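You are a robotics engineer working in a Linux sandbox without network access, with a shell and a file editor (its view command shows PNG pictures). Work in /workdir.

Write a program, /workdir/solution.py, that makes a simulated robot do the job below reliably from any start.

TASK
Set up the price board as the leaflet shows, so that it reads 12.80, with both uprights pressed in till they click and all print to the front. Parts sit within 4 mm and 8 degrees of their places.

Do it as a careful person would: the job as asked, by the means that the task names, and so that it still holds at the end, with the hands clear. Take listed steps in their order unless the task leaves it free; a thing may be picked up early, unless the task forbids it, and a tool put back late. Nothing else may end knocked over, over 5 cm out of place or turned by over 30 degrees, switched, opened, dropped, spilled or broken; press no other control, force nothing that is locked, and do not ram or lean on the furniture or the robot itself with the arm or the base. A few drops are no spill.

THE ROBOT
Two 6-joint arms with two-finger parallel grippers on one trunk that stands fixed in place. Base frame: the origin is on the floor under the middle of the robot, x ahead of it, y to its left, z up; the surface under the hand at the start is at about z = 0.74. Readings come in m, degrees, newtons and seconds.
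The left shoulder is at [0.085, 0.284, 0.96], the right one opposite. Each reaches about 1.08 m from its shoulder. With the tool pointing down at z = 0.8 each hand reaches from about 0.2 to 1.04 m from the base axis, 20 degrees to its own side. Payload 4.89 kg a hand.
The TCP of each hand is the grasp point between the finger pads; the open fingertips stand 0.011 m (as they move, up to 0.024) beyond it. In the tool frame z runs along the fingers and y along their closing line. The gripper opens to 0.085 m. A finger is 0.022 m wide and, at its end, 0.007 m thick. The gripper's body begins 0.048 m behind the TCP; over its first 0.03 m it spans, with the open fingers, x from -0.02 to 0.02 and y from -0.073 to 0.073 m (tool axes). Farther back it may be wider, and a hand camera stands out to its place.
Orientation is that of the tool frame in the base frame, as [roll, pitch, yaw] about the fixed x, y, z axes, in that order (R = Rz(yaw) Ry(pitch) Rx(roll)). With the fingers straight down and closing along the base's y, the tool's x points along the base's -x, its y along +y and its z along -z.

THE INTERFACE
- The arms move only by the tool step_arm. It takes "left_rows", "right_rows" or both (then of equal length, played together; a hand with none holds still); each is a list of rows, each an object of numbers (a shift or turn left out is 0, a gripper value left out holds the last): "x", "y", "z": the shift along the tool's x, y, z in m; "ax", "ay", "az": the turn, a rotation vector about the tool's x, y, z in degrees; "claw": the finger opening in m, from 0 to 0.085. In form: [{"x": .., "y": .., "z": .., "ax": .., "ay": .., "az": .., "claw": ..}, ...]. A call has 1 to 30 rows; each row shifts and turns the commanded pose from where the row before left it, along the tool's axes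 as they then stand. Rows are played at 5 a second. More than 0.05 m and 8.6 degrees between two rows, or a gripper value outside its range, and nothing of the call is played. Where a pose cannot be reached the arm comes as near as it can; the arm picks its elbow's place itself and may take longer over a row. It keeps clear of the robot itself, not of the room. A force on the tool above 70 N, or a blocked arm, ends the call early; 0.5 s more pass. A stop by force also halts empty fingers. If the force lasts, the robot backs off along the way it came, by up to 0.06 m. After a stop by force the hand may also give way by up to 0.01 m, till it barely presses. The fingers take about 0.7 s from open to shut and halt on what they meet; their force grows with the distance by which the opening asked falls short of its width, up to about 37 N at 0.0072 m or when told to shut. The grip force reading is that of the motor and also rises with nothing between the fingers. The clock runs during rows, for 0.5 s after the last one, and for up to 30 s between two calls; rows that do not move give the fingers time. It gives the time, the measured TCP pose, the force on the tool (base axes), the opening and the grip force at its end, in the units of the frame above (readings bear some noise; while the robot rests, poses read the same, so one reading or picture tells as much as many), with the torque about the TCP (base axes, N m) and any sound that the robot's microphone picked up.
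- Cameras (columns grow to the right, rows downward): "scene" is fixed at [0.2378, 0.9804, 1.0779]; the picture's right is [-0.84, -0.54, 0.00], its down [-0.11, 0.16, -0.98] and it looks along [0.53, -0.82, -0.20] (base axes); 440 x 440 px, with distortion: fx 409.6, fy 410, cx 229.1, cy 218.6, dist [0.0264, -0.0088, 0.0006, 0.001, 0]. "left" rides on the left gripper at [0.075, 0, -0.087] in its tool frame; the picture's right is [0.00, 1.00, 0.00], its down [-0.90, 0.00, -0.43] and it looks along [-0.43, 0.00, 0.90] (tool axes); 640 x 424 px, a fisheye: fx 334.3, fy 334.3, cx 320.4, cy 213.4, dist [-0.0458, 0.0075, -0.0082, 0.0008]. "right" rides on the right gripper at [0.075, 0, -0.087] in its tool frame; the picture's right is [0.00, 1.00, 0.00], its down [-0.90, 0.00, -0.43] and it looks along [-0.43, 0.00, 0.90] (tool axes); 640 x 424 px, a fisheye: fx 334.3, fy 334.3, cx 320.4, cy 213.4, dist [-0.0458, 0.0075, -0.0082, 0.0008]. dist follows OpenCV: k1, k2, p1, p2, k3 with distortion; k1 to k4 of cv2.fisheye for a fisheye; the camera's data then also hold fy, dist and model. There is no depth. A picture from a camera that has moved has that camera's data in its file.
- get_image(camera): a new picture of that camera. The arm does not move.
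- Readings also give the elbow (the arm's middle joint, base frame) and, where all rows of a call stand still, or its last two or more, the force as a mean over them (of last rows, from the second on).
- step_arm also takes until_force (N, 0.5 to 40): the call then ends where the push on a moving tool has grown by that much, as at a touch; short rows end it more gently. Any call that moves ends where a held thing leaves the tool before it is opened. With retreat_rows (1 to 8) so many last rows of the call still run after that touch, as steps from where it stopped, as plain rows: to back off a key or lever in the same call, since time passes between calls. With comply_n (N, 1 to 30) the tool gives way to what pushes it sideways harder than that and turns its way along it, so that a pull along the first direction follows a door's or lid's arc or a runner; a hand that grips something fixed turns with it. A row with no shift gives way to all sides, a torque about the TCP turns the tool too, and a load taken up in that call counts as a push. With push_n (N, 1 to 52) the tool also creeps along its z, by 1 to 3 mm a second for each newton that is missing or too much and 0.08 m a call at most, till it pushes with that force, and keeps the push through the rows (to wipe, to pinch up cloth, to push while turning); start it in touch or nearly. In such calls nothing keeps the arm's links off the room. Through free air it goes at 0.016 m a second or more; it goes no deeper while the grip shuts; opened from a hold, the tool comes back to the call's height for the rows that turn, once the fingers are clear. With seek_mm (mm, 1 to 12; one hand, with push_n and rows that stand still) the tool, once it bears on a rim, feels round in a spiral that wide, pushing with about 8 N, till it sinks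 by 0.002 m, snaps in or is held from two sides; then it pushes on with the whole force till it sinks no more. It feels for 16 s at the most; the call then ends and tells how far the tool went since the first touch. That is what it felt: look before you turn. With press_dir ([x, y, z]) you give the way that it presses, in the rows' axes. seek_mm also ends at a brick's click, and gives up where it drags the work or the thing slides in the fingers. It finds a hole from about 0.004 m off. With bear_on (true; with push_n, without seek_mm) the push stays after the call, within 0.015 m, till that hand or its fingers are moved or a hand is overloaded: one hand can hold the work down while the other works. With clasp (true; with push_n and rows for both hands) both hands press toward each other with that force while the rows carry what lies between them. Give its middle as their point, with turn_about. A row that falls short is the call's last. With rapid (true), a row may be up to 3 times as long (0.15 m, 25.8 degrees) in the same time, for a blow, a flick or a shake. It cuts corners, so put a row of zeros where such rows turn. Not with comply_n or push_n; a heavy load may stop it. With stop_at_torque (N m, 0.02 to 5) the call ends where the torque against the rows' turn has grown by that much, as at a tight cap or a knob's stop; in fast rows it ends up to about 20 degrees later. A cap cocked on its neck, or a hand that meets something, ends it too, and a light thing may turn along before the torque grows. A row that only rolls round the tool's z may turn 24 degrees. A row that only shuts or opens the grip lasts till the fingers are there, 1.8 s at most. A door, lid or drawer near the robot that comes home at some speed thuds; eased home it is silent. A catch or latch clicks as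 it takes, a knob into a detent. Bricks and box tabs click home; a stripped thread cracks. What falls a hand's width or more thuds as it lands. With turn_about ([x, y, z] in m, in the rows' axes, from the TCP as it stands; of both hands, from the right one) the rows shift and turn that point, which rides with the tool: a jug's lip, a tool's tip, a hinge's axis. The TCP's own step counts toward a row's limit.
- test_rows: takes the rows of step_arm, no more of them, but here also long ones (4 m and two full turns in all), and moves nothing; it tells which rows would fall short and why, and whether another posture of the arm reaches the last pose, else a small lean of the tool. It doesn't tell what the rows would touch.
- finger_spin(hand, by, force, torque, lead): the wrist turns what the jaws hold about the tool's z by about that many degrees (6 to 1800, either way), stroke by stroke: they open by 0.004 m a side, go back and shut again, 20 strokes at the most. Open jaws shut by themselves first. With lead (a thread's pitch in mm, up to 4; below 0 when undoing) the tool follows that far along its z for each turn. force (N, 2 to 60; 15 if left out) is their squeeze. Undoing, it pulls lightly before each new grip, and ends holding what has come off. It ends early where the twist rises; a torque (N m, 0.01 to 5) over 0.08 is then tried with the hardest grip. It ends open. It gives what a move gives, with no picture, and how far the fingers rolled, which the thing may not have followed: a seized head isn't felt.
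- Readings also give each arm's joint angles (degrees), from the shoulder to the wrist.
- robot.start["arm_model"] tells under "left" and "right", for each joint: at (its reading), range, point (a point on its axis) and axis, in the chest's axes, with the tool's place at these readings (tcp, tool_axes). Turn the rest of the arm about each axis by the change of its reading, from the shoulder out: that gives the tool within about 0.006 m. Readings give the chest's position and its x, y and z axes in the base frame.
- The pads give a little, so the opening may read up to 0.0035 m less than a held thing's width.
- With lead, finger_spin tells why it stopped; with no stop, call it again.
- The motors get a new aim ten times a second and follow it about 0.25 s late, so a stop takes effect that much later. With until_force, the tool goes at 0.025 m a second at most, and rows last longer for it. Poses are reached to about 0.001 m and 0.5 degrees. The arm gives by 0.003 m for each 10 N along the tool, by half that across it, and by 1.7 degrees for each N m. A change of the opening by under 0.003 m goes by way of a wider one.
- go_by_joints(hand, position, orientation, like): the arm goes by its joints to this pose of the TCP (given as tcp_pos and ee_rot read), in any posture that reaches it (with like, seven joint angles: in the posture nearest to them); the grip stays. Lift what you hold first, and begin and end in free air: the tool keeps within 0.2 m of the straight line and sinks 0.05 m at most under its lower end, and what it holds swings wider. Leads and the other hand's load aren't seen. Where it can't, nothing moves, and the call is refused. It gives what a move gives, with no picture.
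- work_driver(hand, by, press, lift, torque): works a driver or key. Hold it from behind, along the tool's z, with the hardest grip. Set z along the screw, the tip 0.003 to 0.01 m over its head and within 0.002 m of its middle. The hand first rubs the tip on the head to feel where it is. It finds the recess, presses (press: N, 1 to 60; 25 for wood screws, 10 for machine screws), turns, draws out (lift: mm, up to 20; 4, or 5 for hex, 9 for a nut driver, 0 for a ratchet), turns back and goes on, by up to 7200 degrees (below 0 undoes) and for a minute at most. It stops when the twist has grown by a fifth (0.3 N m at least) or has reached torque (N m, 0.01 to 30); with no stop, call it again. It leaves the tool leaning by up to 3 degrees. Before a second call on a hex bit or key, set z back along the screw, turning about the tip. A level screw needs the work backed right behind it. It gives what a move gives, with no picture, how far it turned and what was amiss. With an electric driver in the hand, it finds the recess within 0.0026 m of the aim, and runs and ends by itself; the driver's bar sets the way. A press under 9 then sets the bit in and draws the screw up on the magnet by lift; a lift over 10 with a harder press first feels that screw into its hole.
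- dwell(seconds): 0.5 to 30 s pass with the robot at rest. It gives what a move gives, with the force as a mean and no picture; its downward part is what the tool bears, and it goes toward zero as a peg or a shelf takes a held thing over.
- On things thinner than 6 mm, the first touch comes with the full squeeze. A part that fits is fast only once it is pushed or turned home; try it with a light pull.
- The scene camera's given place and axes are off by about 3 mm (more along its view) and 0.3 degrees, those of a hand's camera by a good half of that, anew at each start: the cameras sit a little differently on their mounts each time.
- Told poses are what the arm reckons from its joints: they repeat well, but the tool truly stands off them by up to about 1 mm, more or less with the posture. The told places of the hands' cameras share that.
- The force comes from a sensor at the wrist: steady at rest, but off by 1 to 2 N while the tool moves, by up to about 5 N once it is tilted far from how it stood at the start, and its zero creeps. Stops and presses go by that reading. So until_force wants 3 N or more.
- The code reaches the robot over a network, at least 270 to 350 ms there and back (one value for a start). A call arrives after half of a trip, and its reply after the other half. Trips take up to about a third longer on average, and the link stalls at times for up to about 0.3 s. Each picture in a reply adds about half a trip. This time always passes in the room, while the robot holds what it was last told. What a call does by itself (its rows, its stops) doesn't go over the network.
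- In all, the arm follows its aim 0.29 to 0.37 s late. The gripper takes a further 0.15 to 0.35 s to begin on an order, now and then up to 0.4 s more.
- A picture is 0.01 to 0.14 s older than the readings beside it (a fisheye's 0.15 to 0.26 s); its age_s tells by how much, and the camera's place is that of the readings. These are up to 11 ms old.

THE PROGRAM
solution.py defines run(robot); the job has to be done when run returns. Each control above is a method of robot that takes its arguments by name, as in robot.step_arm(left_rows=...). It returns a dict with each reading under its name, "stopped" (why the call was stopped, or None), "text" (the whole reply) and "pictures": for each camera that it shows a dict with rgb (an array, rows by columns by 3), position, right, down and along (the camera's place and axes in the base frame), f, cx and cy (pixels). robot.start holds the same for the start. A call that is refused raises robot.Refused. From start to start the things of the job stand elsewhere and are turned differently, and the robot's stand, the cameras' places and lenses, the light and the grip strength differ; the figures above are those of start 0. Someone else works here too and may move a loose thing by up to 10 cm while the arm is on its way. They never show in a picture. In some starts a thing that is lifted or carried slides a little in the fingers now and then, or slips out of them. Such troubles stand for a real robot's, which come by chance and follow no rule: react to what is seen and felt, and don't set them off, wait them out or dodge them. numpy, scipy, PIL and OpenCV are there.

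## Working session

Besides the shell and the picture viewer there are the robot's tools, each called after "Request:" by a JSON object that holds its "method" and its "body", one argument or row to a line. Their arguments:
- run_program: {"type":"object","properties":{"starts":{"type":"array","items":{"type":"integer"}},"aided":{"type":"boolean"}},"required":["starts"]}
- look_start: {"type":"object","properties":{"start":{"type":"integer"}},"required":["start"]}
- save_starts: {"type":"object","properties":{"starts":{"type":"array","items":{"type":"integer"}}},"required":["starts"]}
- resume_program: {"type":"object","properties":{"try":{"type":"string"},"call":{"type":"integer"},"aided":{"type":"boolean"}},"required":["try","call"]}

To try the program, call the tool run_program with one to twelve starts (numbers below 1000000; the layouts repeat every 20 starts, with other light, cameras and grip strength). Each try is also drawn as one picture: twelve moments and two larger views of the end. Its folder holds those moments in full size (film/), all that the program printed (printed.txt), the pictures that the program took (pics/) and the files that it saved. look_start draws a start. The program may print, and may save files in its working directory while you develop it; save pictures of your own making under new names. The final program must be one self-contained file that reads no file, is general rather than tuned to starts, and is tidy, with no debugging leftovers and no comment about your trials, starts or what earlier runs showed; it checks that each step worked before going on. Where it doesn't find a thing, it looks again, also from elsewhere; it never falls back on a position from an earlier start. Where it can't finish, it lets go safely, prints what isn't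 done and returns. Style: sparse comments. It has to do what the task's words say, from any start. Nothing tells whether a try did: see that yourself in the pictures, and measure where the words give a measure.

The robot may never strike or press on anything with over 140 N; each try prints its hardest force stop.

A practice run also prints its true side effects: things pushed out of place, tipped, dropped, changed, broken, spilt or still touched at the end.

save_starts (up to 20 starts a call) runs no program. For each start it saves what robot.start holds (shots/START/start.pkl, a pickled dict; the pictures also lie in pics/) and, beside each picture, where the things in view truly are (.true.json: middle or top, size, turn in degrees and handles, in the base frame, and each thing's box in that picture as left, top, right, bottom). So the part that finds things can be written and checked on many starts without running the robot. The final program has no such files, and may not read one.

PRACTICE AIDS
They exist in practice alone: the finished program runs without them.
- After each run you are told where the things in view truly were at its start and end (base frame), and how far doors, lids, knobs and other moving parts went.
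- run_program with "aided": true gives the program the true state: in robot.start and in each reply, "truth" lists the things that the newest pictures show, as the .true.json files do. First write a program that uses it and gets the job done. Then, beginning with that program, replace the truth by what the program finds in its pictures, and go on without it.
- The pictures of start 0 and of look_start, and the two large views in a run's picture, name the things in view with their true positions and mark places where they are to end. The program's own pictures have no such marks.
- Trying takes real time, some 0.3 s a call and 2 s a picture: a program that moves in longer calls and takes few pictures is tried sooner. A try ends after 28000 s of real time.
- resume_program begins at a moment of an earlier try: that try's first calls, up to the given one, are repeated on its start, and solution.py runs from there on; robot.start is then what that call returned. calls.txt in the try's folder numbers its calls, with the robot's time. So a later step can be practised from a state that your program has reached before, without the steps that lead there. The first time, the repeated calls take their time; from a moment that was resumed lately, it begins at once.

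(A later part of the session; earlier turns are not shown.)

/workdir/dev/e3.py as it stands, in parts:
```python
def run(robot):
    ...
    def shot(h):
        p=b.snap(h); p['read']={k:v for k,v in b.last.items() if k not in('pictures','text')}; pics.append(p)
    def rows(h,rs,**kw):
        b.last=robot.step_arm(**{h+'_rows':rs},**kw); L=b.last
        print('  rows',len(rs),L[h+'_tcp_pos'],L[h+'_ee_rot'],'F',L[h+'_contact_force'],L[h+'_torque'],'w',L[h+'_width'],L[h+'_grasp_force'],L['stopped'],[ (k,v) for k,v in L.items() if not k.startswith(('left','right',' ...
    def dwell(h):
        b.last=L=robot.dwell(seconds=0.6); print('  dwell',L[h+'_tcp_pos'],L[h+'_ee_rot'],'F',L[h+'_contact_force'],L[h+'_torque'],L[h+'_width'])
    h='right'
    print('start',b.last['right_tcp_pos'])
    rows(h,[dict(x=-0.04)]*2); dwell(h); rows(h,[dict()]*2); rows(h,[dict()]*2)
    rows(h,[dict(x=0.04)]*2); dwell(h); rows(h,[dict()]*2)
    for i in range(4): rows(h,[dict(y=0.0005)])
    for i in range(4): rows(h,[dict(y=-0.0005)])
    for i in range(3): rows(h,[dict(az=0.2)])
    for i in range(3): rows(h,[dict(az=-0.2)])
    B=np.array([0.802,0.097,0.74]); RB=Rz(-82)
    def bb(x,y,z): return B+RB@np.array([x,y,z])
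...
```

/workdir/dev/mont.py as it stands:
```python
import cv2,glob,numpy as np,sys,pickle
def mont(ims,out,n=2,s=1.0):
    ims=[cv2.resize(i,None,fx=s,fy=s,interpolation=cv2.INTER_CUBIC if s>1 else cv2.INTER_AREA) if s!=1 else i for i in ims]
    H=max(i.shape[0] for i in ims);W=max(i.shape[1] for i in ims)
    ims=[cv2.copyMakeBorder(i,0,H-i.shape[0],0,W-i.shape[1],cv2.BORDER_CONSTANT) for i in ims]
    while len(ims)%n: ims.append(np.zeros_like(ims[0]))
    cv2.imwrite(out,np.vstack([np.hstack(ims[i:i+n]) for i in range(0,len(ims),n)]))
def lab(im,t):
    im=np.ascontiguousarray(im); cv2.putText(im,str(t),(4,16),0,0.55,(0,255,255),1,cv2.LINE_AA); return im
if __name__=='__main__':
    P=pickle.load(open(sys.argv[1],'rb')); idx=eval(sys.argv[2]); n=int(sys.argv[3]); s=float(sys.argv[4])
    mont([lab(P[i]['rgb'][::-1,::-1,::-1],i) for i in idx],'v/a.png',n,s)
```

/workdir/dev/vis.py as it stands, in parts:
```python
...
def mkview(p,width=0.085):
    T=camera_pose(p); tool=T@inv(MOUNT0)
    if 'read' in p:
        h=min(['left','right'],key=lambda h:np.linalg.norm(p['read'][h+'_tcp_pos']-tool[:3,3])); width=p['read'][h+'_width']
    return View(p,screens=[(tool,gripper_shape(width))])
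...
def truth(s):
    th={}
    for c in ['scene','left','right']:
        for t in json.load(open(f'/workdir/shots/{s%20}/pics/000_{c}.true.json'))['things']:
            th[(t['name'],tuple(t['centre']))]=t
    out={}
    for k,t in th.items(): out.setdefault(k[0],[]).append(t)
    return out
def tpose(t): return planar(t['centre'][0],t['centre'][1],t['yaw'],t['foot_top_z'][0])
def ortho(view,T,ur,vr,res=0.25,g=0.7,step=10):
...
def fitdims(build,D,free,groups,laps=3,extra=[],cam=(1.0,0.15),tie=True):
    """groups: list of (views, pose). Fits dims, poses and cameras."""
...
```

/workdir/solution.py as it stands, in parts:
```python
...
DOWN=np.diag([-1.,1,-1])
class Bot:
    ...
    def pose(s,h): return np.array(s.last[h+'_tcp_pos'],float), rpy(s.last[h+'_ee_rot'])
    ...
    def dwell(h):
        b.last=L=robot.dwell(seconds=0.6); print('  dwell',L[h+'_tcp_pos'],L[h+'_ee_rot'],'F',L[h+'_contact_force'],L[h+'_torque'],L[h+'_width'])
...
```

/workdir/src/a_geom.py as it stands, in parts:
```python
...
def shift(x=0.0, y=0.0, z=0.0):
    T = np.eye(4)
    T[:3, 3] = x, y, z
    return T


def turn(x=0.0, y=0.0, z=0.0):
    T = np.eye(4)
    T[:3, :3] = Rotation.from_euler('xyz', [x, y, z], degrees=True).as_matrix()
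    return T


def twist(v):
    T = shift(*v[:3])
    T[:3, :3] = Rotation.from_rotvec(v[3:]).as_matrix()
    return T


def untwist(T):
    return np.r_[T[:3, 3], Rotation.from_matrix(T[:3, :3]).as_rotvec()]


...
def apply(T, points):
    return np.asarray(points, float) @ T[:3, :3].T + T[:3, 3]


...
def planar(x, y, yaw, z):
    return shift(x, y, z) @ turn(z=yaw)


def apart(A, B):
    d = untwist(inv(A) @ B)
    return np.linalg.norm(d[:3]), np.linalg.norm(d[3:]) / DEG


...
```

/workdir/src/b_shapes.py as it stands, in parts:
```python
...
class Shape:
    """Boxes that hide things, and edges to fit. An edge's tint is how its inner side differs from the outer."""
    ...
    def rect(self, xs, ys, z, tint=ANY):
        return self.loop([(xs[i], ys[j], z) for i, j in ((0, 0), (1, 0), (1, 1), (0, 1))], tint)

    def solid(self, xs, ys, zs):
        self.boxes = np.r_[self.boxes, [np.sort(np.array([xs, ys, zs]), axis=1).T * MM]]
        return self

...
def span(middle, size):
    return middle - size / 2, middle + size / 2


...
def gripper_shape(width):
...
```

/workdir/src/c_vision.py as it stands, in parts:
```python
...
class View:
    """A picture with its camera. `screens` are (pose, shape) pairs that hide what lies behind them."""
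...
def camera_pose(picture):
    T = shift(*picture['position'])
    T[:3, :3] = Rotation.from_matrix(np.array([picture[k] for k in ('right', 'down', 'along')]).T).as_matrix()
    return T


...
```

View /workdir/v/a.png

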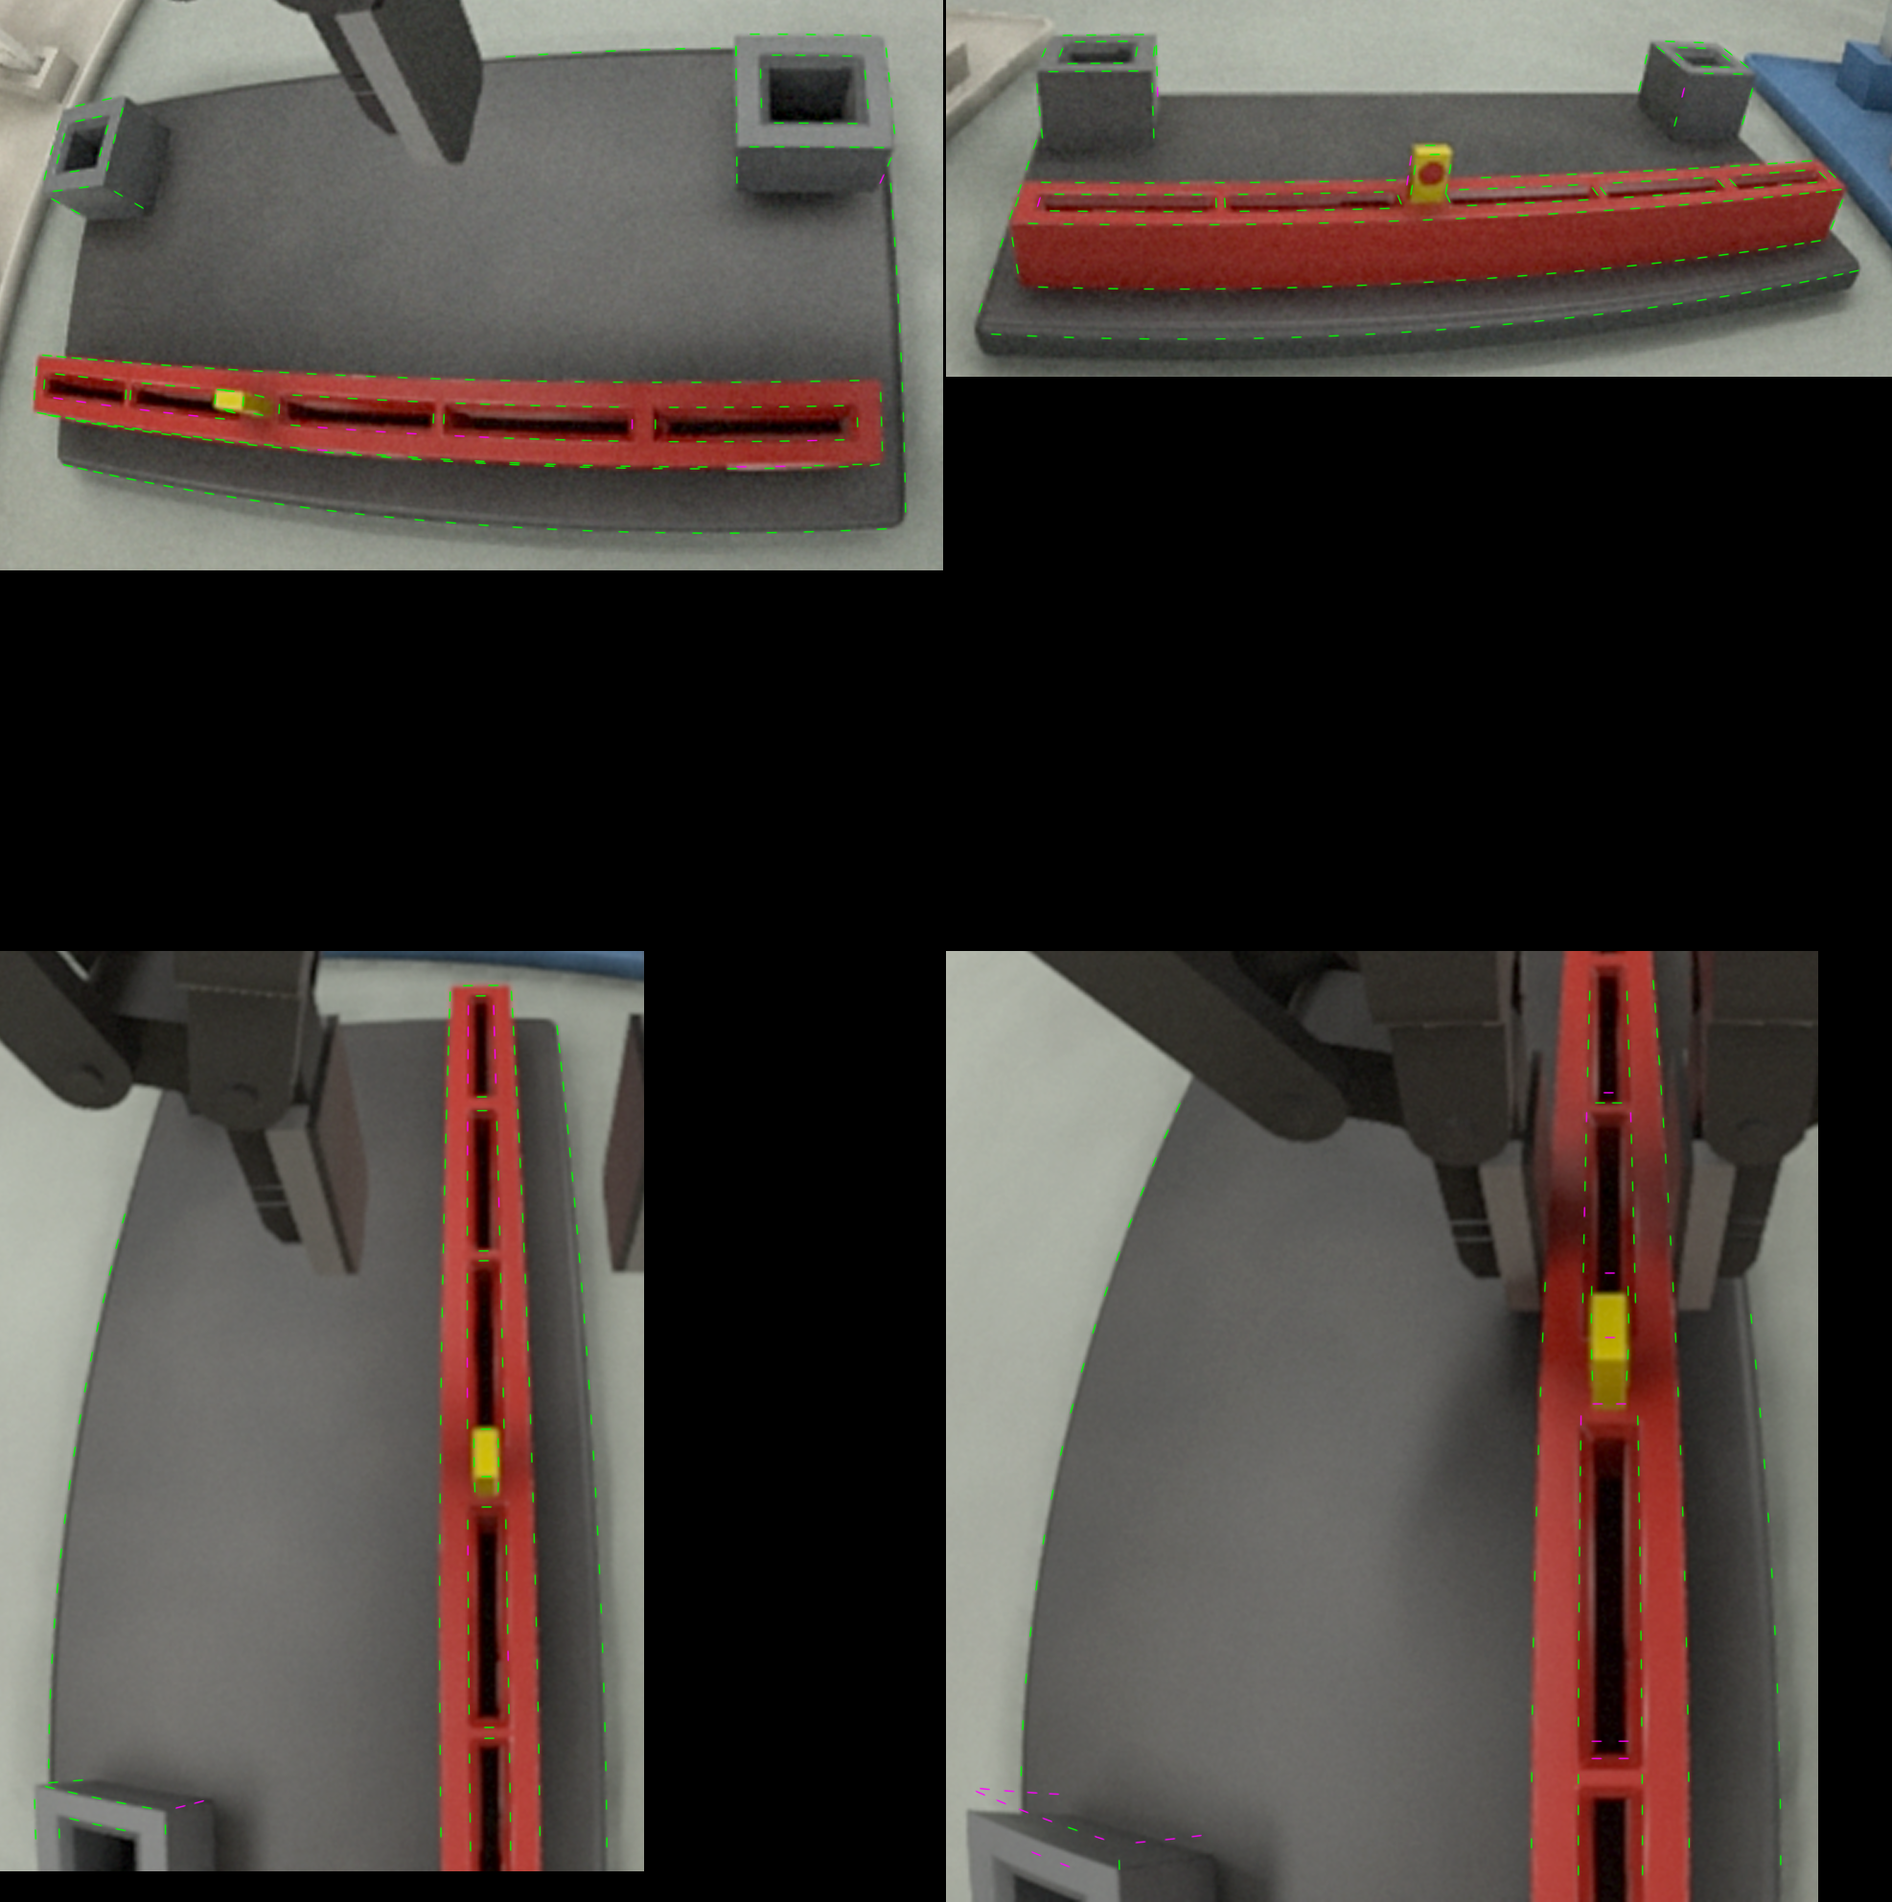

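```bash
cd /workdir; cat > src/e_robot.py <<'E'

# ---------------------------------------------------------------- the robot

class Trouble(Exception):
    """A step did not work."""


class Hand:
    def __init__(self, name, start):
        self.name = name
        self.side = 1 if name == 'left' else -1
        self.read(start)
        self.aim = self.pose
        self.claw = 0.085
        self.mount = inv(self.pose) @ camera_pose(start['pictures'][name])
        self.mend = np.eye(4)
        self.model = {k: np.array(v, float) for k, v in start['arm_model'][name].items()}
        self.chest = np.array(start['chest position'])

    def read(self, reply):
        self.pose = shift(*reply[self.name + '_tcp_pos']) @ turn(*reply[self.name + '_ee_rot'])
        self.force = np.array(reply[self.name + '_contact_force'])
        self.torque = np.array(reply[self.name + '_torque'])
        self.width = reply[self.name + '_width']
        self.joints = np.array(reply[self.name + '_joint angles'], float)

    def chain(self, joints):
        """The tool's pose, and each joint's point and axis, at these joint angles."""
        m = self.model
        T = shift(*self.chest)
        points, axes = [], []
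        for point, axis, change in zip(m['point'], m['axis'], (joints - m['at']) * DEG):
            points.append(apply(T, point))
            axes.append(T[:3, :3] @ axis)
            K = np.cross(np.eye(3), axis / max(np.linalg.norm(axis), 1e-9))
            step = np.eye(4)
            step[:3, :3] += np.sin(change) * K + (1 - np.cos(change)) * K @ K
            step[:3, 3] = point - step[:3, :3] @ point
            T = T @ step
        tool = shift(*m['tcp'])
        tool[:3, :3] = m['tool_axes'].T
        return T @ tool, np.array(points), np.array(axes)

    def solve(self, goal, joints):
        """Joint angles near the given ones that reach the pose, or None."""
        for _ in range(25):
            T, points, axes = self.chain(joints)
            error = np.r_[goal[:3, 3] - T[:3, 3], 0.3 * Rotation.from_matrix(goal[:3, :3] @ T[:3, :3].T).as_rotvec()]
            if np.linalg.norm(error) < 0.0005:
                return joints
            J = np.c_[np.cross(axes, T[:3, 3] - points), 0.3 * axes].T
            step = J.T @ np.linalg.solve(J @ J.T + 1e-4 * np.eye(6), error) / DEG
            joints = joints + step / max(1.0, np.abs(step).max() / 20)
        return None

    def ease(self, poses, joints=None):
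        """The least margin (degrees) to a joint's limit or a stretched or flipped posture along these poses."""
        joints = self.joints if joints is None else joints
        low, high = self.model['range'].T
        at, least = self.chain(joints)[0], np.inf
        for goal in poses:
            for T in between(at, goal, 0.12, 25):
                joints = self.solve(T, joints)
                if joints is None:
                    return -1.0
                room = np.minimum(joints - low, high - joints)[high > low]
                least = min(least, room.min(), joints[3] - 12, joints[5] - 15, 165 - joints[5])
            at = goal
        return least


def between(A, B, step, spin):
    """Poses on the straight way from A to B, B included."""
    way = B[:3, 3] - A[:3, 3]
    swing = untwist(inv(A) @ B)[3:]
    n = int(max(1, np.ceil(np.linalg.norm(way) / step - 1e-6), np.ceil(np.linalg.norm(swing) / DEG / spin - 1e-6)))
    return [shift(*way * i / n) @ A @ twist(np.r_[0, 0, 0, swing * i / n]) for i in range(1, n + 1)]


class Rig:
    def __init__(self, robot):
        self.robot = robot
        self.left, self.right = self.hands = [Hand(name, robot.start) for name in ('left', 'right')]
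        self.reply = robot.start

    def other(self, hand):
        return self.left if hand is self.right else self.right

    def take(self, reply):
        self.reply = reply
        for hand in self.hands:
            hand.read(reply)

    def play(self, paths, **options):
        """Plays lists of poses, one for each hand named. Returns why it was stopped, or None."""
        length = max(map(len, paths.values()))
        for first in range(0, length, 30):
            rows, played = {}, {}
            for hand, path in paths.items():
                played[hand] = [hand.aim] + [path[min(i, len(path) - 1)] for i in range(first, min(first + 30, length))]
                steps = [untwist(inv(A) @ B) / np.repeat([1, DEG], 3) for A, B in zip(played[hand], played[hand][1:])]
                rows[hand.name + '_rows'] = [dict(zip(('x', 'y', 'z', 'ax', 'ay', 'az'), map(float, s)),
                                                  claw=float(hand.claw)) for s in steps]
            self.take(self.robot.step_arm(**rows, **options))
            stopped = self.reply['stopped']
            for hand, path in played.items():
                if stopped and "row's line" in stopped:
                    fine = [T for A, B in zip(path, path[1:]) for T in between(A, B, 0.0002, 0.2)]
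                    hand.aim = min(fine, key=lambda T: np.linalg.norm((T - hand.pose)[:3] * [0.1, 0.1, 0.1, 1]))
                elif stopped or apart(path[-1], hand.pose)[0] > 0.004 + 0.0004 * np.linalg.norm(hand.force):
                    hand.aim = hand.pose
                else:
                    hand.aim = path[-1]
            if stopped:
                return stopped
        return None

    def move(self, routes, step=0.045, spin=8.0, **options):
        paths = {}
        for hand, route in routes.items():
            route = [hand.aim] + list(route)
            paths[hand] = [T for A, B in zip(route, route[1:]) for T in between(A, B, step, spin)]
        return self.play(paths, **options)

    def go(self, hand, *route, claw=None, **options):
        if claw is not None:
            hand.claw = claw
        return self.move({hand: route}, **options)

    def grip(self, hand, claw):
        self.go(hand, hand.aim, claw=claw)

    def rest(self, seconds=0.5):
        self.take(self.robot.dwell(seconds=seconds))

    def look(self, hand):
        picture = self.robot.get_image(camera=hand.name)['pictures'][hand.name]
        screens = [(h.pose, gripper_shape(h.width)) for h in self.hands]
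        return View(picture, camera_pose(picture) @ hand.mend, screens)

    def viewpoint(self, hand, eye, target, yaw=0.0):
        """The tool pose that puts the hand's camera at `eye`, looking at `target`."""
        along = np.subtract(target, eye) / np.linalg.norm(np.subtract(target, eye))
        right = turn(z=yaw)[:3, 1]
        right = right - along * (along @ right)
        right /= np.linalg.norm(right)
        T = shift(*eye)
        T[:3, :3] = np.c_[right, np.cross(along, right), along]
        return T @ inv(hand.mount)

E
cat > dev/dbg.py <<'E'

import pickle, atexit
np.set_printoptions(precision=2,suppress=True,linewidth=170)
SHOTS=[]
_look=Rig.look
def _look2(self,hand,*a,**k):
    v=_look(self,hand,*a,**k)
    SHOTS.append(dict(hand=hand.name,rgb=v.rgb.astype(np.uint8),focal=v.focal,centre=v.centre,dist=v.dist,pose=v.pose.copy(),mend=hand.mend.copy(),
       tools={h.name:(h.pose.copy(),h.width) for h in self.hands},t=self.reply['time'],tag=getattr(self,'tag','')))
    return v
Rig.look=_look2
def dump(): pickle.dump(SHOTS,open('shots.pkl','wb'))
def show(rig,h,t=''):
    d=untwist(h.pose@inv(shift(*h.pose[:3,3]))@inv(h.aim@inv(shift(*h.aim[:3,3]))))
    e=(h.pose[:3,3]-h.aim[:3,3])/MM; a=Rotation.from_matrix(h.pose[:3,:3]@h.aim[:3,:3].T).as_rotvec()/DEG
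    extra=[l for l in rig.reply['text'].split('\n') if not l.startswith(('left','right','chest','time'))]
    print('%6.1f %s %-10s p'%(rig.reply['time'],h.name[0],t),(h.pose[:3,3]/MM).round(1),'e',e.round(1),a.round(1),'F',h.force,'T',h.torque,'w %.1f'%(h.width/MM),' '.join(extra)[:150])
E
cat >> dev/vis.py <<'E'
def load(run):
    f=glob.glob('/workdir/runs/%03d_*/shots.pkl'%run)[0]; out=[]
    for s in pickle.load(open(f,'rb')):
        v=View(dict(rgb=s['rgb'],f=s['focal'][0],fy=s['focal'][1],cx=s['centre'][0],cy=s['centre'][1],dist=s['dist'],model='fisheye'),s['pose'],[(T,gripper_shape(w)) for T,w in s['tools'].values()])
        v.s=s; v.tool=s['tools'][s['hand']][0]; v.width=s['tools'][s['hand']][1]; out.append(v)
    return out
def sheet(V,idx,n=3,s=1,g=0.8):
    mont([lab((255*(V[i].rgb[::-1,::-1,::-1]/255)**g).astype(np.uint8),'%d %s'%(i,V[i].s['tag'])) for i in idx],'/workdir/v/a.png',n,s)
E
cat > dev/e4.py <<'E'
def run(robot):
    g=Rig(robot); L,R=g.left,g.right
    def go(h,*T,t='',**k): g.go(h,*T,**k); show(g,h,t)
    def rest(h): g.rest(0.6); show(g,h,'rest')
    B=planar(0.8024,0.097,-81.7,0.74)
    go(R,shift(0.5,-0.35,1.1)@DOWN)
    G=shift(0.004,-0.04,0.014+0.0237+0.002)@DOWN
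    go(L,B@shift(z=0.06)@G,claw=0.04); g.look(L)
    go(L,B@G,step=0.02); rest(L)
    go(L,L.aim,claw=0); rest(L); g.look(L)
    for i in range(5):
        go(L,shift(z=0.001)@L.aim,t='lift'); rest(L)
    go(L,B@G);rest(L)
    B2=planar(0.72,0.085,-82,0.74)
    go(L,B2@G,step=0.01,t='drag'); rest(L); g.look(L)
    for y in (-60,-30,-60,-90):
        B2=planar(0.72,0.085,y,0.74)
        g.play({L:between(L.aim,B2@G,0.01,3)}); show(g,L,'turn'); rest(L); g.look(L)
    B2=planar(0.67,0.085,-90,0.74)
    go(L,B2@G,step=0.01,t='drag'); rest(L); g.look(L)
    go(L,L.aim,claw=0.04); go(L,shift(z=0.1)@L.aim,claw=0.085)
    for h in (L,R):
        c=apply(B2,(0,0,0.03))
        go(h,shift(0.6,0.085+0.1*h.side,1.05)@DOWN)
        for yaw,back,up,side in [(0,0.1,0.22,0),(0,0.05,0.15,0.1),(0,0.05,0.15,-0.1),(0,0.2,0.12,0),(-45,0.1,0.17,0),(-90,0.1,0.2,0),(-90,0.17,0.14,0),(0,0.1,0.3,0),(45,0.1,0.17,0),(90,0.1,0.2,0),(90,0.17,0.14,0)]:
            W=turn(z=yaw)
            T=g.viewpoint(h,c+apply(W,(-back,side,up)),c+apply(W,(0.02,side,0)),yaw)
            e=h.ease([T]); print(yaw,back,up,e)
            if e<0: continue
            go(h,T); g.look(h)
        go(h,shift(0.6,0.085+0.1*h.side,1.05)@DOWN,shift(0.5,0.4*h.side,1.1)@DOWN)
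    dump()
E
cat src/*.py dev/dbg.py dev/e4.py > solution.py
```

```text
(no output)
```

Request:
{"method": "run_program", "body": {
  "starts": [8]
}}

```text
start 8: the program ran to its end; ended at 138 s after 86 calls; force stops 0; side effects: none; picture: runs/005_start8/film.png
truly, at the start (base frame, m): price board base middle [0.802, 0.097, 0.764], turned -82.0 degrees; figure one tile middle [0.684, 0.337, 0.783], turned -98.0 degrees; figure two tile middle [0.782, 0.39, 0.783], turned -98.0 degrees; figure eight tile middle [0.702, 0.467, 0.783], turned -98.0 degrees; figure zero tile middle [0.791, 0.455, 0.783], turned -98.0 degrees; unit tile middle [0.862, 0.313, 0.783], turned -98.0 degrees; name panel middle [0.83, -0.225, 0.785], turned -90.0 degrees; offer panel middle [0.755, -0.225, 0.768], turned -90.0 degrees; top rail middle [0.692, -0.225, 0.759], turned -90.0 degrees; star flash middle [0.871, 0.378, 0.795], turned -98.0 degrees; grooved upright middle [0.907, -0.175, 0.85], turned -90.0 degrees; grooved upright middle [0.907, -0.275, 0.85], turned -90.0 degrees; figure seven tile middle [0.693, 0.402, 0.783], turned -98.0 degrees; figure four tile middle [0.773, 0.325, 0.783], turned -98.0 degrees; figure rack middle [0.802, 0.387, 0.752], turned -98.0 degrees; frame rack middle [0.8, -0.225, 0.757], turned -90.0 degrees
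truly, at the end (base frame, m): price board base middle [0.673, 0.083, 0.764], turned -80.0 degrees; figure one tile middle [0.684, 0.337, 0.783], turned -98.0 degrees; figure two tile middle [0.782, 0.39, 0.783], turned -98.0 degrees; figure eight tile middle [0.702, 0.467, 0.783], turned -98.0 degrees; figure zero tile middle [0.791, 0.455, 0.783], turned -98.0 degrees; unit tile middle [0.862, 0.313, 0.783], turned -98.0 degrees; name panel middle [0.83, -0.225, 0.785], turned -90.0 degrees; offer panel middle [0.755, -0.225, 0.768], turned -90.0 degrees; top rail middle [0.692, -0.225, 0.759], turned -90.0 degrees; star flash middle [0.871, 0.378, 0.795], turned -98.0 degrees; grooved upright middle [0.907, -0.175, 0.85], turned -90.0 degrees; grooved upright middle [0.907, -0.275, 0.85], turned -90.0 degrees; figure seven tile middle [0.693, 0.402, 0.783], turned -98.0 degrees; figure four tile middle [0.773, 0.325, 0.783], turned -98.0 degrees
.6  0.2 -0.3] [ 0.1 -0.2 -0.3] F [ 0.3  0.1 -0.6] T [-0.01  0.05  0.01] w 85.2 
45 0.1 0.17 66.02086454232304
  91.6 l            p [662.7  77.9 866. ] e [-0.1  0.9  0.3] [-0.3  0.2 -0.2] F [ 0.3 -0.3  0.7] T [0.01 0.04 0.03] w 85.2 
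90 0.1 0.2 64.19880087902065
  94.3 l            p [669.8  68.7 889.5] e [-0.7  0.2  0.2] [-0.2 -0.1 -0.2] F [ 0.2  0.2 -0.4] T [-0.02  0.03  0.02] w 85.2 
90 0.17 0.14 49.08998591494004
  96.4 l            p [670.3  23.2 867.6] e [-0.2  0.1 -0.1] [-0.  -0.1 -0.1] F [ 1.2  0.8 -0.8] T [-0.07  0.17  0.11] w 85.2 
 101.5 l            p [ 500.4  400.6 1100. ] e [0.4 0.6 0. ] [-0.3 -0.1 -0.4] F [ 0.4 -0.6  0.2] T [0.12 0.04 0.02] w 85.2 
 105.0 r            p [ 600.4  -15.8 1049.6] e [ 0.4 -0.8 -0.4] [-0.  0.  0.] F [ 0.6 -0.1 -0.3] T [0.01 0.07 0.  ] w 85.2 
0 0.1 0.22 55.31249203710597
 107.0 r            p [649.2  84.6 907.1] e [-0.7 -0.9  0.2] [-0.   0.1  0. ] F [ 0.  -0.1  0.2] T [ 0.02 -0.01  0.  ] w 85.2 
0 0.05 0.15 24.388247001188006
 109.1 r            p [693.8 184.7 832.2] e [-0.8 -0.8  0.1] [-0.2  0.1  0. ] F [ 0.1 -0.4  0.4] T [ 0.06  0.01 -0.01] w 85.2 
0 0.05 0.15 47.03532914903302
 111.8 r            p [694.6 -15.3 832. ] e [ 0.  -0.8 -0.1] [-0.   0.  -0.1] F [ 0.6  0.2 -0.1] T [-0.04  0.09  0.  ] w 85.2 
0 0.2 0.12 52.49330931319625
 115.2 r            p [582.5  85.1 862.7] e [ 0.3 -0.4 -0.7] [-0.1  0.2  0. ] F [-1.   0.2 -0.7] T [-0.04 -0.12 -0.03] w 85.2 
-45 0.1 0.17 52.206751868587375
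 118.1 r            p [662.1  93.  866.4] e [-0.5 -0.2 -0.3] [-0.2 -0.   0.2] F [-0.7  0.1 -0.2] T [-0.03 -0.07  0.02] w 85.2 
-90 0.1 0.2 41.74957208441716
 120.8 r            p [670.3 101.6 888.9] e [-0.2 -0.1 -1.4] [-0.1  0.2 -0.2] F [-0.4 -0.4 -0.5] T [ 0.03 -0.06  0.  ] w 85.2 
-90 0.17 0.14 -1.0
0 0.1 0.3 44.093718065542106
 124.7 r            p [639.8  84.9 976.9] e [ 0.3 -0.6 -1.1] [ 0.3  0.  -0.1] F [ 0.3 -0.2 -0.2] T [ 0.03  0.03 -0.02] w 85.2 
45 0.1 0.17 55.812669605554305
 127.4 r            p [661.6  77.3 866.3] e [-0.2 -0.3 -0.4] [-0.1  0.2  0. ] F [0.6 0.3 0.2] T [-0.05  0.08  0.01] w 85.2 
90 0.1 0.2 56.382175521978255
 130.1 r            p [669.3  68.9 889.5] e [-0.2  0.6 -0.8] [0.2 0.2 0.4] F [ 0.6  0.3 -0.2] T [-0.04  0.08  0.  ] w 85.2 
90 0.17 0.14 48.213525223026714
 132.2 r            p [669.3  22.8 868.3] e [-0.2  0.2 -0.2] [0.2 0.2 0.3] F [1.8 1.2 0.3] T [-0.11  0.15  0.09] w 85.2 
 137.9 r            p [ 501.2 -400.9 1099.1] e [ 1.2 -0.9 -0.9] [0.3 0.  0.2] F [0.2 0.  0.1] T [ 0.01  0.04 -0.02] w 85.2
```

```bash
cd /workdir; head -32 runs/005_start8/printed.txt; cat > dev/t.py <<'E'
exec(open('/workdir/dev/vis.py').read())
V=load(5); print(len(V)); sheet(V,range(1,9),4,0.6)
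E
python3 dev/t.py
```

```text
   2.3 r            p [ 499.4 -350.3 1099.3] e [-0.6 -0.3 -0.7] [ 0.2 -0.1  0. ] F [ 0.1 -0.1  0.1] T [ 0.02  0.04 -0.02] w 85.2 
   6.4 l            p [763.1  87.4 839.6] e [-0.3  0.1 -0.1] [-0.1  0.2  0.2] F [0.3 0.2 0.1] T [-0.03  0.04  0.02] w 40.0 
   9.4 l            p [763.2  86.7 779.4] e [-0.2 -0.6 -0.3] [-0.1  0.2  0.2] F [ 0.3 -0.1  0. ] T [0.02 0.05 0.02] w 40.0 
  10.9 l rest       p [763.3  87.  779.4] e [-0.1 -0.3 -0.3] [-0.1  0.2  0.2] F [-0.1 -0.1  0.1] T [0.   0.   0.02] w 40.0 
  12.4 l            p [763.   87.  779.4] e [-0.4 -0.3 -0.3] [-0.1  0.2 -0.2] F [-1.1  0.1 -0.1] T [-0.13 -0.03  0.02] w 17.9 
  13.9 l rest       p [763.   87.  779.4] e [-0.4 -0.3 -0.3] [-0.1  0.2 -0.2] F [-1.8  0.1  0.1] T [ 0.01 -0.1   0.03] w 17.9 
  16.6 l lift       p [763.   87.  779.4] e [-0.4 -0.3 -1.3] [-0.1  0.2 -0.1] F [ 0.7 -0.6 -3.3] T [0.06 0.02 0.08] w 17.9 
  18.0 l rest       p [763.   87.  779.4] e [-0.4 -0.3 -1.3] [-0.1  0.2 -0.1] F [ 0.  -0.3 -3.8] T [0.02 0.03 0.08] w 17.9 
  19.2 l lift       p [763.   87.  779.4] e [-0.4 -0.3 -2.3] [-0.1  0.2 -0.1] F [-0.8 -0.3 -5.9] T [ 0.02 -0.07  0.14] w 17.9 
  20.7 l rest       p [763.   87.  779.5] e [-0.4 -0.3 -2.2] [-0.1  0.2 -0.1] F [-0.8 -0.1 -6.1] T [ 0.01 -0.03  0.07] w 17.9 
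  21.9 l lift       p [763.1  87.  779.8] e [-0.3 -0.3 -2.9] [-0.1  0.3 -0.1] F [ 0.8 -0.4 -8.3] T [0.01 0.06 0.08] w 17.9 
  23.3 l rest       p [763.3  87.2 780. ] e [-0.1 -0.1 -2.7] [-0.1  0.3 -0.1] F [ 0.5 -0.4 -8.1] T [0.07 0.06 0.14] w 17.9 
  24.5 l lift       p [763.5  87.3 780.6] e [ 0.1  0.  -3.1] [-0.2  0.4 -0.1] F [ 0.4 -0.2 -8.2] T [-0.03  0.08  0.09] w 17.9 
  26.0 l rest       p [763.5  87.3 781. ] e [ 0.1  0.  -2.7] [-0.2  0.4 -0.1] F [ 0.2 -0.4 -8.3] T [-0.04  0.07  0.09] w 17.9 
  27.2 l lift       p [763.6  87.3 781.2] e [ 0.2  0.  -3.5] [-0.2  0.4 -0.1] F [ 0.7 -0.5 -9.4] T [0.01 0.15 0.09] w 17.9 
  28.7 l rest       p [763.7  87.3 781.4] e [ 0.3  0.  -3.3] [-0.2  0.5 -0.1] F [  0.3  -0.4 -11.7] T [0.05 0.15 0.1 ] w 17.9 
  29.8 l            p [762.9  87.1 779.8] e [-0.5 -0.2  0.1] [-0.1  0.1 -0.1] F [-2.4  0.3 -5.2] T [0.17 0.2  0.09] w 17.9 
  31.3 l rest       p [762.9  87.1 779.8] e [-0.5 -0.2  0.1] [-0.1  0.1 -0.1] F [-0.7 -0.3 -3.3] T [0.16 0.02 0.08] w 17.9 
  34.1 l drag       p [683.9  76.7 781.7] e [3.  1.2 2. ] [-0.  -0.6  0.2] F [ 8.6  1.5 -1.7] T [ 0.23 -0.09 -0.24] w 17.9 
  35.5 l rest       p [683.6  76.7 781.7] e [2.7 1.2 2. ] [-0.  -0.5  0.2] F [ 9.3  1.8 -0.4] T [ 0.12 -0.04  0.04] w 17.9 
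  38.7 l turn       p [686.5  64.4 781.3] e [-0.9  2.9  1.6] [ 0.5 -0.2 -1.4] F [-3.1  7.7  1.4] T [ 0.09  0.15 -0.7 ] w 25.2 
  40.1 l rest       p [686.6  64.4 781.3] e [-0.8  2.9  1.6] [ 0.5 -0.2 -1.3] F [-3.   7.4  1.5] T [ 0.16  0.16 -0.71] w 25.2 
  43.6 l turn       p [702.4  48.5 781.2] e [-1.1  0.1  1.5] [-0.   0.1 -1.8] F [-3.8  1.   0.4] T [ 0.4  -0.02 -0.97] w 34.1 
  45.0 l rest       p [702.5  48.4 781.2] e [-1.   0.   1.5] [-0.   0.1 -1.7] F [-2.7  1.8 -0.9] T [-0.36 -0.04 -1.15] w 34.1 
  48.5 l turn       p [690.1  59.5 782.2] e [ 2.7 -2.   2.5] [-0.4 -0.6 -0.8] F [ 9.5 -6.2  1.2] T [ 0.   -0.09 -0.45] w 18.5 
  49.9 l rest       p [690.1  59.6 782.2] e [ 2.7 -1.9  2.5] [-0.4 -0.5 -0.8] F [ 9.  -6.7  1. ] T [ 0.02 -0.15 -0.43] w 18.5 
  53.4 l turn       p [680.7  78.8 781.9] e [ 0.7 -2.2  2.2] [-0.6 -0.3  1.4] F [ 3.8 -7.  -2.2] T [0.16 0.25 0.64] w 27.6 
  54.8 l rest       p [680.6  79.3 781.9] e [ 0.6 -1.7  2.2] [-0.5 -0.3  1.3] F [ 2.7 -7.   0.4] T [0.1  0.17 0.63] w 27.6 
  57.3 l drag       p [633.7  81.3 782.6] e [3.7 0.3 2.9] [-0.3 -0.7  1.1] F [10.7 -0.6  3.4] T [0.12 0.06 0.48] w 22.0 
  58.8 l rest       p [632.8  81.4 782.7] e [2.8 0.4 3. ] [-0.2 -0.6  1.1] F [ 8.7 -0.1  1.1] T [-0.14 -0.19  0.49] w 21.6 
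  62.4 l            p [632.7  81.3 781.8] e [2.7 0.3 2.1] [ 0.1 -0.2  0.2] F [ 0.2  0.  -0.1] T [0.01 0.04 0.01] w 40.4 
  64.6 l            p [629.7  81.3 879.9] e [-0.3  0.3  0.2] [ 0.1 -0.  -0.2] F [ 0.3 -0.3 -0.4] T [0.04 0.04 0.  ] w 85.2 
29
```

View /workdir/v/a.png

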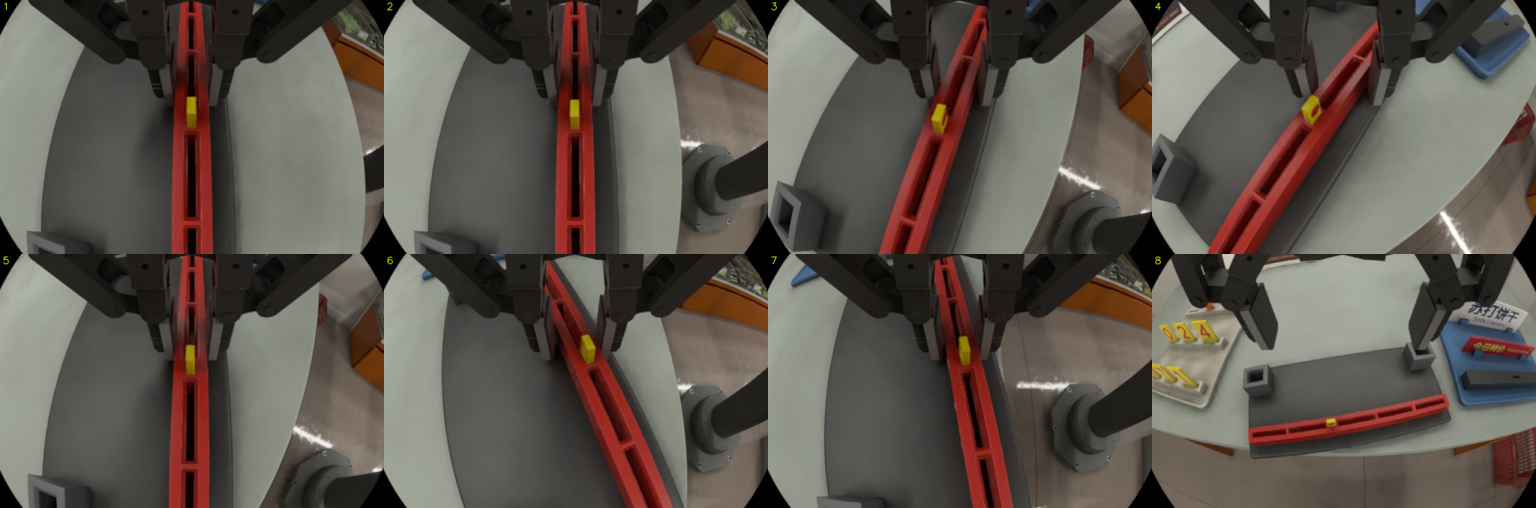

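```bash
cd /workdir; cat > dev/m1.py <<'E'
exec(open('/workdir/dev/vis.py').read())
V=load(5)[8:]
D={'pw': 270, 'pd': 130, 'ph': 11.6, 'sw': 251,'sx':0,'sy':-40, 'sd': 18., 'sh': 34, 'mw': 43.6, 'md': 7.5, 'c0': -98.5, 'c1': -52.5, 'c2': 4, 'c3': 50, 'c4': 98.5, 'dx': -24.25, 'dw': 9, 'dd': 4, 'dh': 48, 'kx': 112.5, 'ky': 35, 'kw': 36, 'kd': 30., 'kh': 42, 'ow': 24.6, 'od': 18.5,'fz':14}
def build(d):
    g=type('D',(),d); s=Shape()
    s.solid(span(0,g.pw-4),span(0,g.pd-4),(0,13.5)); s.rect(span(0,g.pw),span(0,g.pd),g.ph)
    s.box(span(g.sx,g.sw),span(g.sy,g.sd),(g.fz,g.sh),True)
    for i in range(5): s.rect(span(d['c%d'%i],g.mw),span(g.sy,g.md),g.sh,DARKER)
    s.box(span(g.dx,g.dw),span(g.sy,g.dd),(g.sh,g.dh))
    for k in(-1,1):
        s.box(span(k*g.kx,g.kw),span(g.ky,g.kd),(14,g.kh)); s.rect(span(k*g.kx,g.ow),span(g.ky,g.od),g.kh,DARKER)
    return s
D,G=fitdims(build,D,[k for k in D if k not in('sx','sy','pw','sh')],[(V,planar(0.673,0.083,-80,0.74))],cam=(2,0.25))
print(untwist(G[0][1])*1000)
for v in V: print(v.s['hand'],untwist(inv(v.p0)@v.pose)/np.repeat([MM,DEG],3), untwist(inv(v.tool)@v.p0)/np.repeat([MM,DEG],3))
E
time python3 dev/m1.py
```

```text
lap 0 med 0.206
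lap 1 med 0.176
lap 2 med 0.177
{'pd': 129.81, 'ph': 11.52, 'sw': 250.62, 'sd': 18.24, 'mw': 43.59, 'md': 6.78, 'c0': -98.21, 'c1': -52.08, 'c2': 4.08, 'c3': 50.21, 'c4': 98.21, 'dx': -24.02, 'dw': 9.19, 'dd': 4.19, 'dh': 48.08, 'kx': 112.42, 'ky': 35.43, 'kw': 35.89, 'kd': 30.04, 'kh': 41.77, 'ow': 24.67, 'od': 18.29, 'fz': 14.25}
[  673.62    82.57   740.      -0.05    -0.02 -1387.42]
left [-0.6  -1.22  2.11 -0.06  0.27  0.2 ] [ 75.39   0.81 -88.16 -19.94 -20.15  88.27]
left [ 0.51 -0.32  2.37  0.3   0.01  0.09] [ 75.79  -0.08 -88.38 -20.17 -19.97  88.31]
left [-0.8  -0.85  2.39 -0.07  0.18  0.2 ] [ 75.53   0.76 -88.61 -19.78 -20.18  88.35]
left [-1.06 -0.91  1.64  0.23  0.23  0.17] [ 74.29   0.17 -88.46 -19.99 -19.77  88.4 ]
left [ 0.21 -0.99  2.1   0.12  0.15  0.13] [ 75.29  -0.42 -88.4  -20.04 -20.07  88.22]
left [ 1.76 -1.22  1.45  0.02 -0.13  0.  ] [ 75.25  -0.59 -88.16 -20.05 -20.03  88.19]
left [ 0.87 -2.02  1.3  -0.05  0.05 -0.13] [ 75.17  -0.81 -88.09 -20.07 -20.05  88.26]
left [-0.8  -0.81  1.85 -0.06  0.24  0.12] [ 75.34   0.64 -88.36 -19.91 -19.96  88.46]
left [-0.96 -1.34  1.89 -0.02  0.13  0.15] [ 75.11   0.75 -87.95 -19.92 -20.05  88.4 ]
left [-1.42 -2.44  1.35 -0.15  0.25  0.14] [ 74.18   0.21 -88.13 -19.92 -19.92  88.48]
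left [-1.91 -1.79  0.93 -0.06  0.31  0.25] [ 74.28   0.41 -87.84 -19.98 -19.92  88.43]
right [ 0.22 -0.64 -1.7  -0.27  0.06  0.  ] [ 75.24   0.   -87.16 -20.05 -20.03  88.37]
right [ 1.05 -0.02 -1.61  0.01 -0.06 -0.07] [ 75.22  -0.21 -87.42 -20.01 -19.97  88.37]
right [ 0.22 -0.63 -1.96 -0.34  0.07  0.05] [ 75.16  -0.13 -87.35 -19.79 -20.04  88.27]
right [ 0.08  0.3  -2.16  0.    0.09  0.02] [ 75.19  -0.26 -87.64 -20.   -20.02  88.35]
right [ 0.98 -0.25 -2.11 -0.16 -0.07 -0.05] [ 75.06  -0.27 -87.31 -20.03 -20.05  88.32]
right [ 1.98 -1.15 -2.71 -0.24 -0.24 -0.15] [ 74.61  -0.29 -87.6  -20.03 -19.96  88.24]
right [ 0.53 -0.17 -2.28 -0.27  0.11 -0.04] [ 75.21   0.04 -87.63 -19.84 -20.02  88.38]
right [ 0.02 -0.27 -1.81 -0.23  0.01 -0.02] [ 75.38   0.15 -87.64 -19.95 -20.04  88.44]
right [-0.75 -1.16 -2.55 -0.4   0.13 -0.03] [ 75.29   0.04 -87.41 -19.92 -19.9   88.42]
right [-0.98 -0.89 -2.49 -0.32  0.15  0.11] [ 75.21  -0.06 -87.29 -19.97 -19.87  88.44]
real	0m14.401s
user	0m17.873s
sys	0m0.341s
```

```bash
cd /workdir; cat > dev/t.py <<'E'
exec(open('/workdir/dev/vis.py').read())
P=pickle.load(open('runs/003_start8/pics.pkl','rb')); Q=pickle.load(open('runs/004_start8/pics.pkl','rb'))
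def mv(p,h):
    v=mkview(p); v.pose=v.pose@twist(np.array([0.3,-0.4,-2.1,-0.2,0.02,0] if h=='r' else [-0.5,-1.2,1.8,0,0.16,0.13])*np.repeat([MM,DEG],3)); return v
S=pickle.load(open('shots/0/start.pkl','rb')); v=mkview(S['pictures']['left'])
T=tpose(truth(0)['figure rack'][0])
a=ortho(v,T@shift(z=0.024),(-130,130),(-160,160),0.4,1,20)
F=tpose(truth(8)['frame rack'][0])
b=ortho(mv(P[14],'r'),F@shift(0,0.107,0.21),(-70,70),(-20,20),0.15,1,5)
c=ortho(mv(P[14],'r'),F@shift(0,0.107,0.034),(-90,90),(-40,40),0.2,0.7,10)
r=Q[9]['read']; Tr=shift(*r['right_tcp_pos'])@turn(*r['right_ee_rot'])
d=ortho(mv(Q[9],'l'),Tr@shift(z=0.027),(-140,140),(-20,20),0.15,0.45,5)
d=d[:,:900] if d[:,:900].std()>d[:,-900:].std()*9 else d[:,:900]
d2=ortho(mv(Q[9],'l'),Tr@shift(z=0.027),(-140,-60),(-20,20),0.1,0.45,5)
W=940
def pad(i): return cv2.copyMakeBorder(i,0,4,0,W-i.shape[1],0)
right=np.vstack([pad(b),pad(c),pad(d2)])
mont([a,right],'v/a.png',2)
E
python3 dev/t.py
```

```text
(no output)
```

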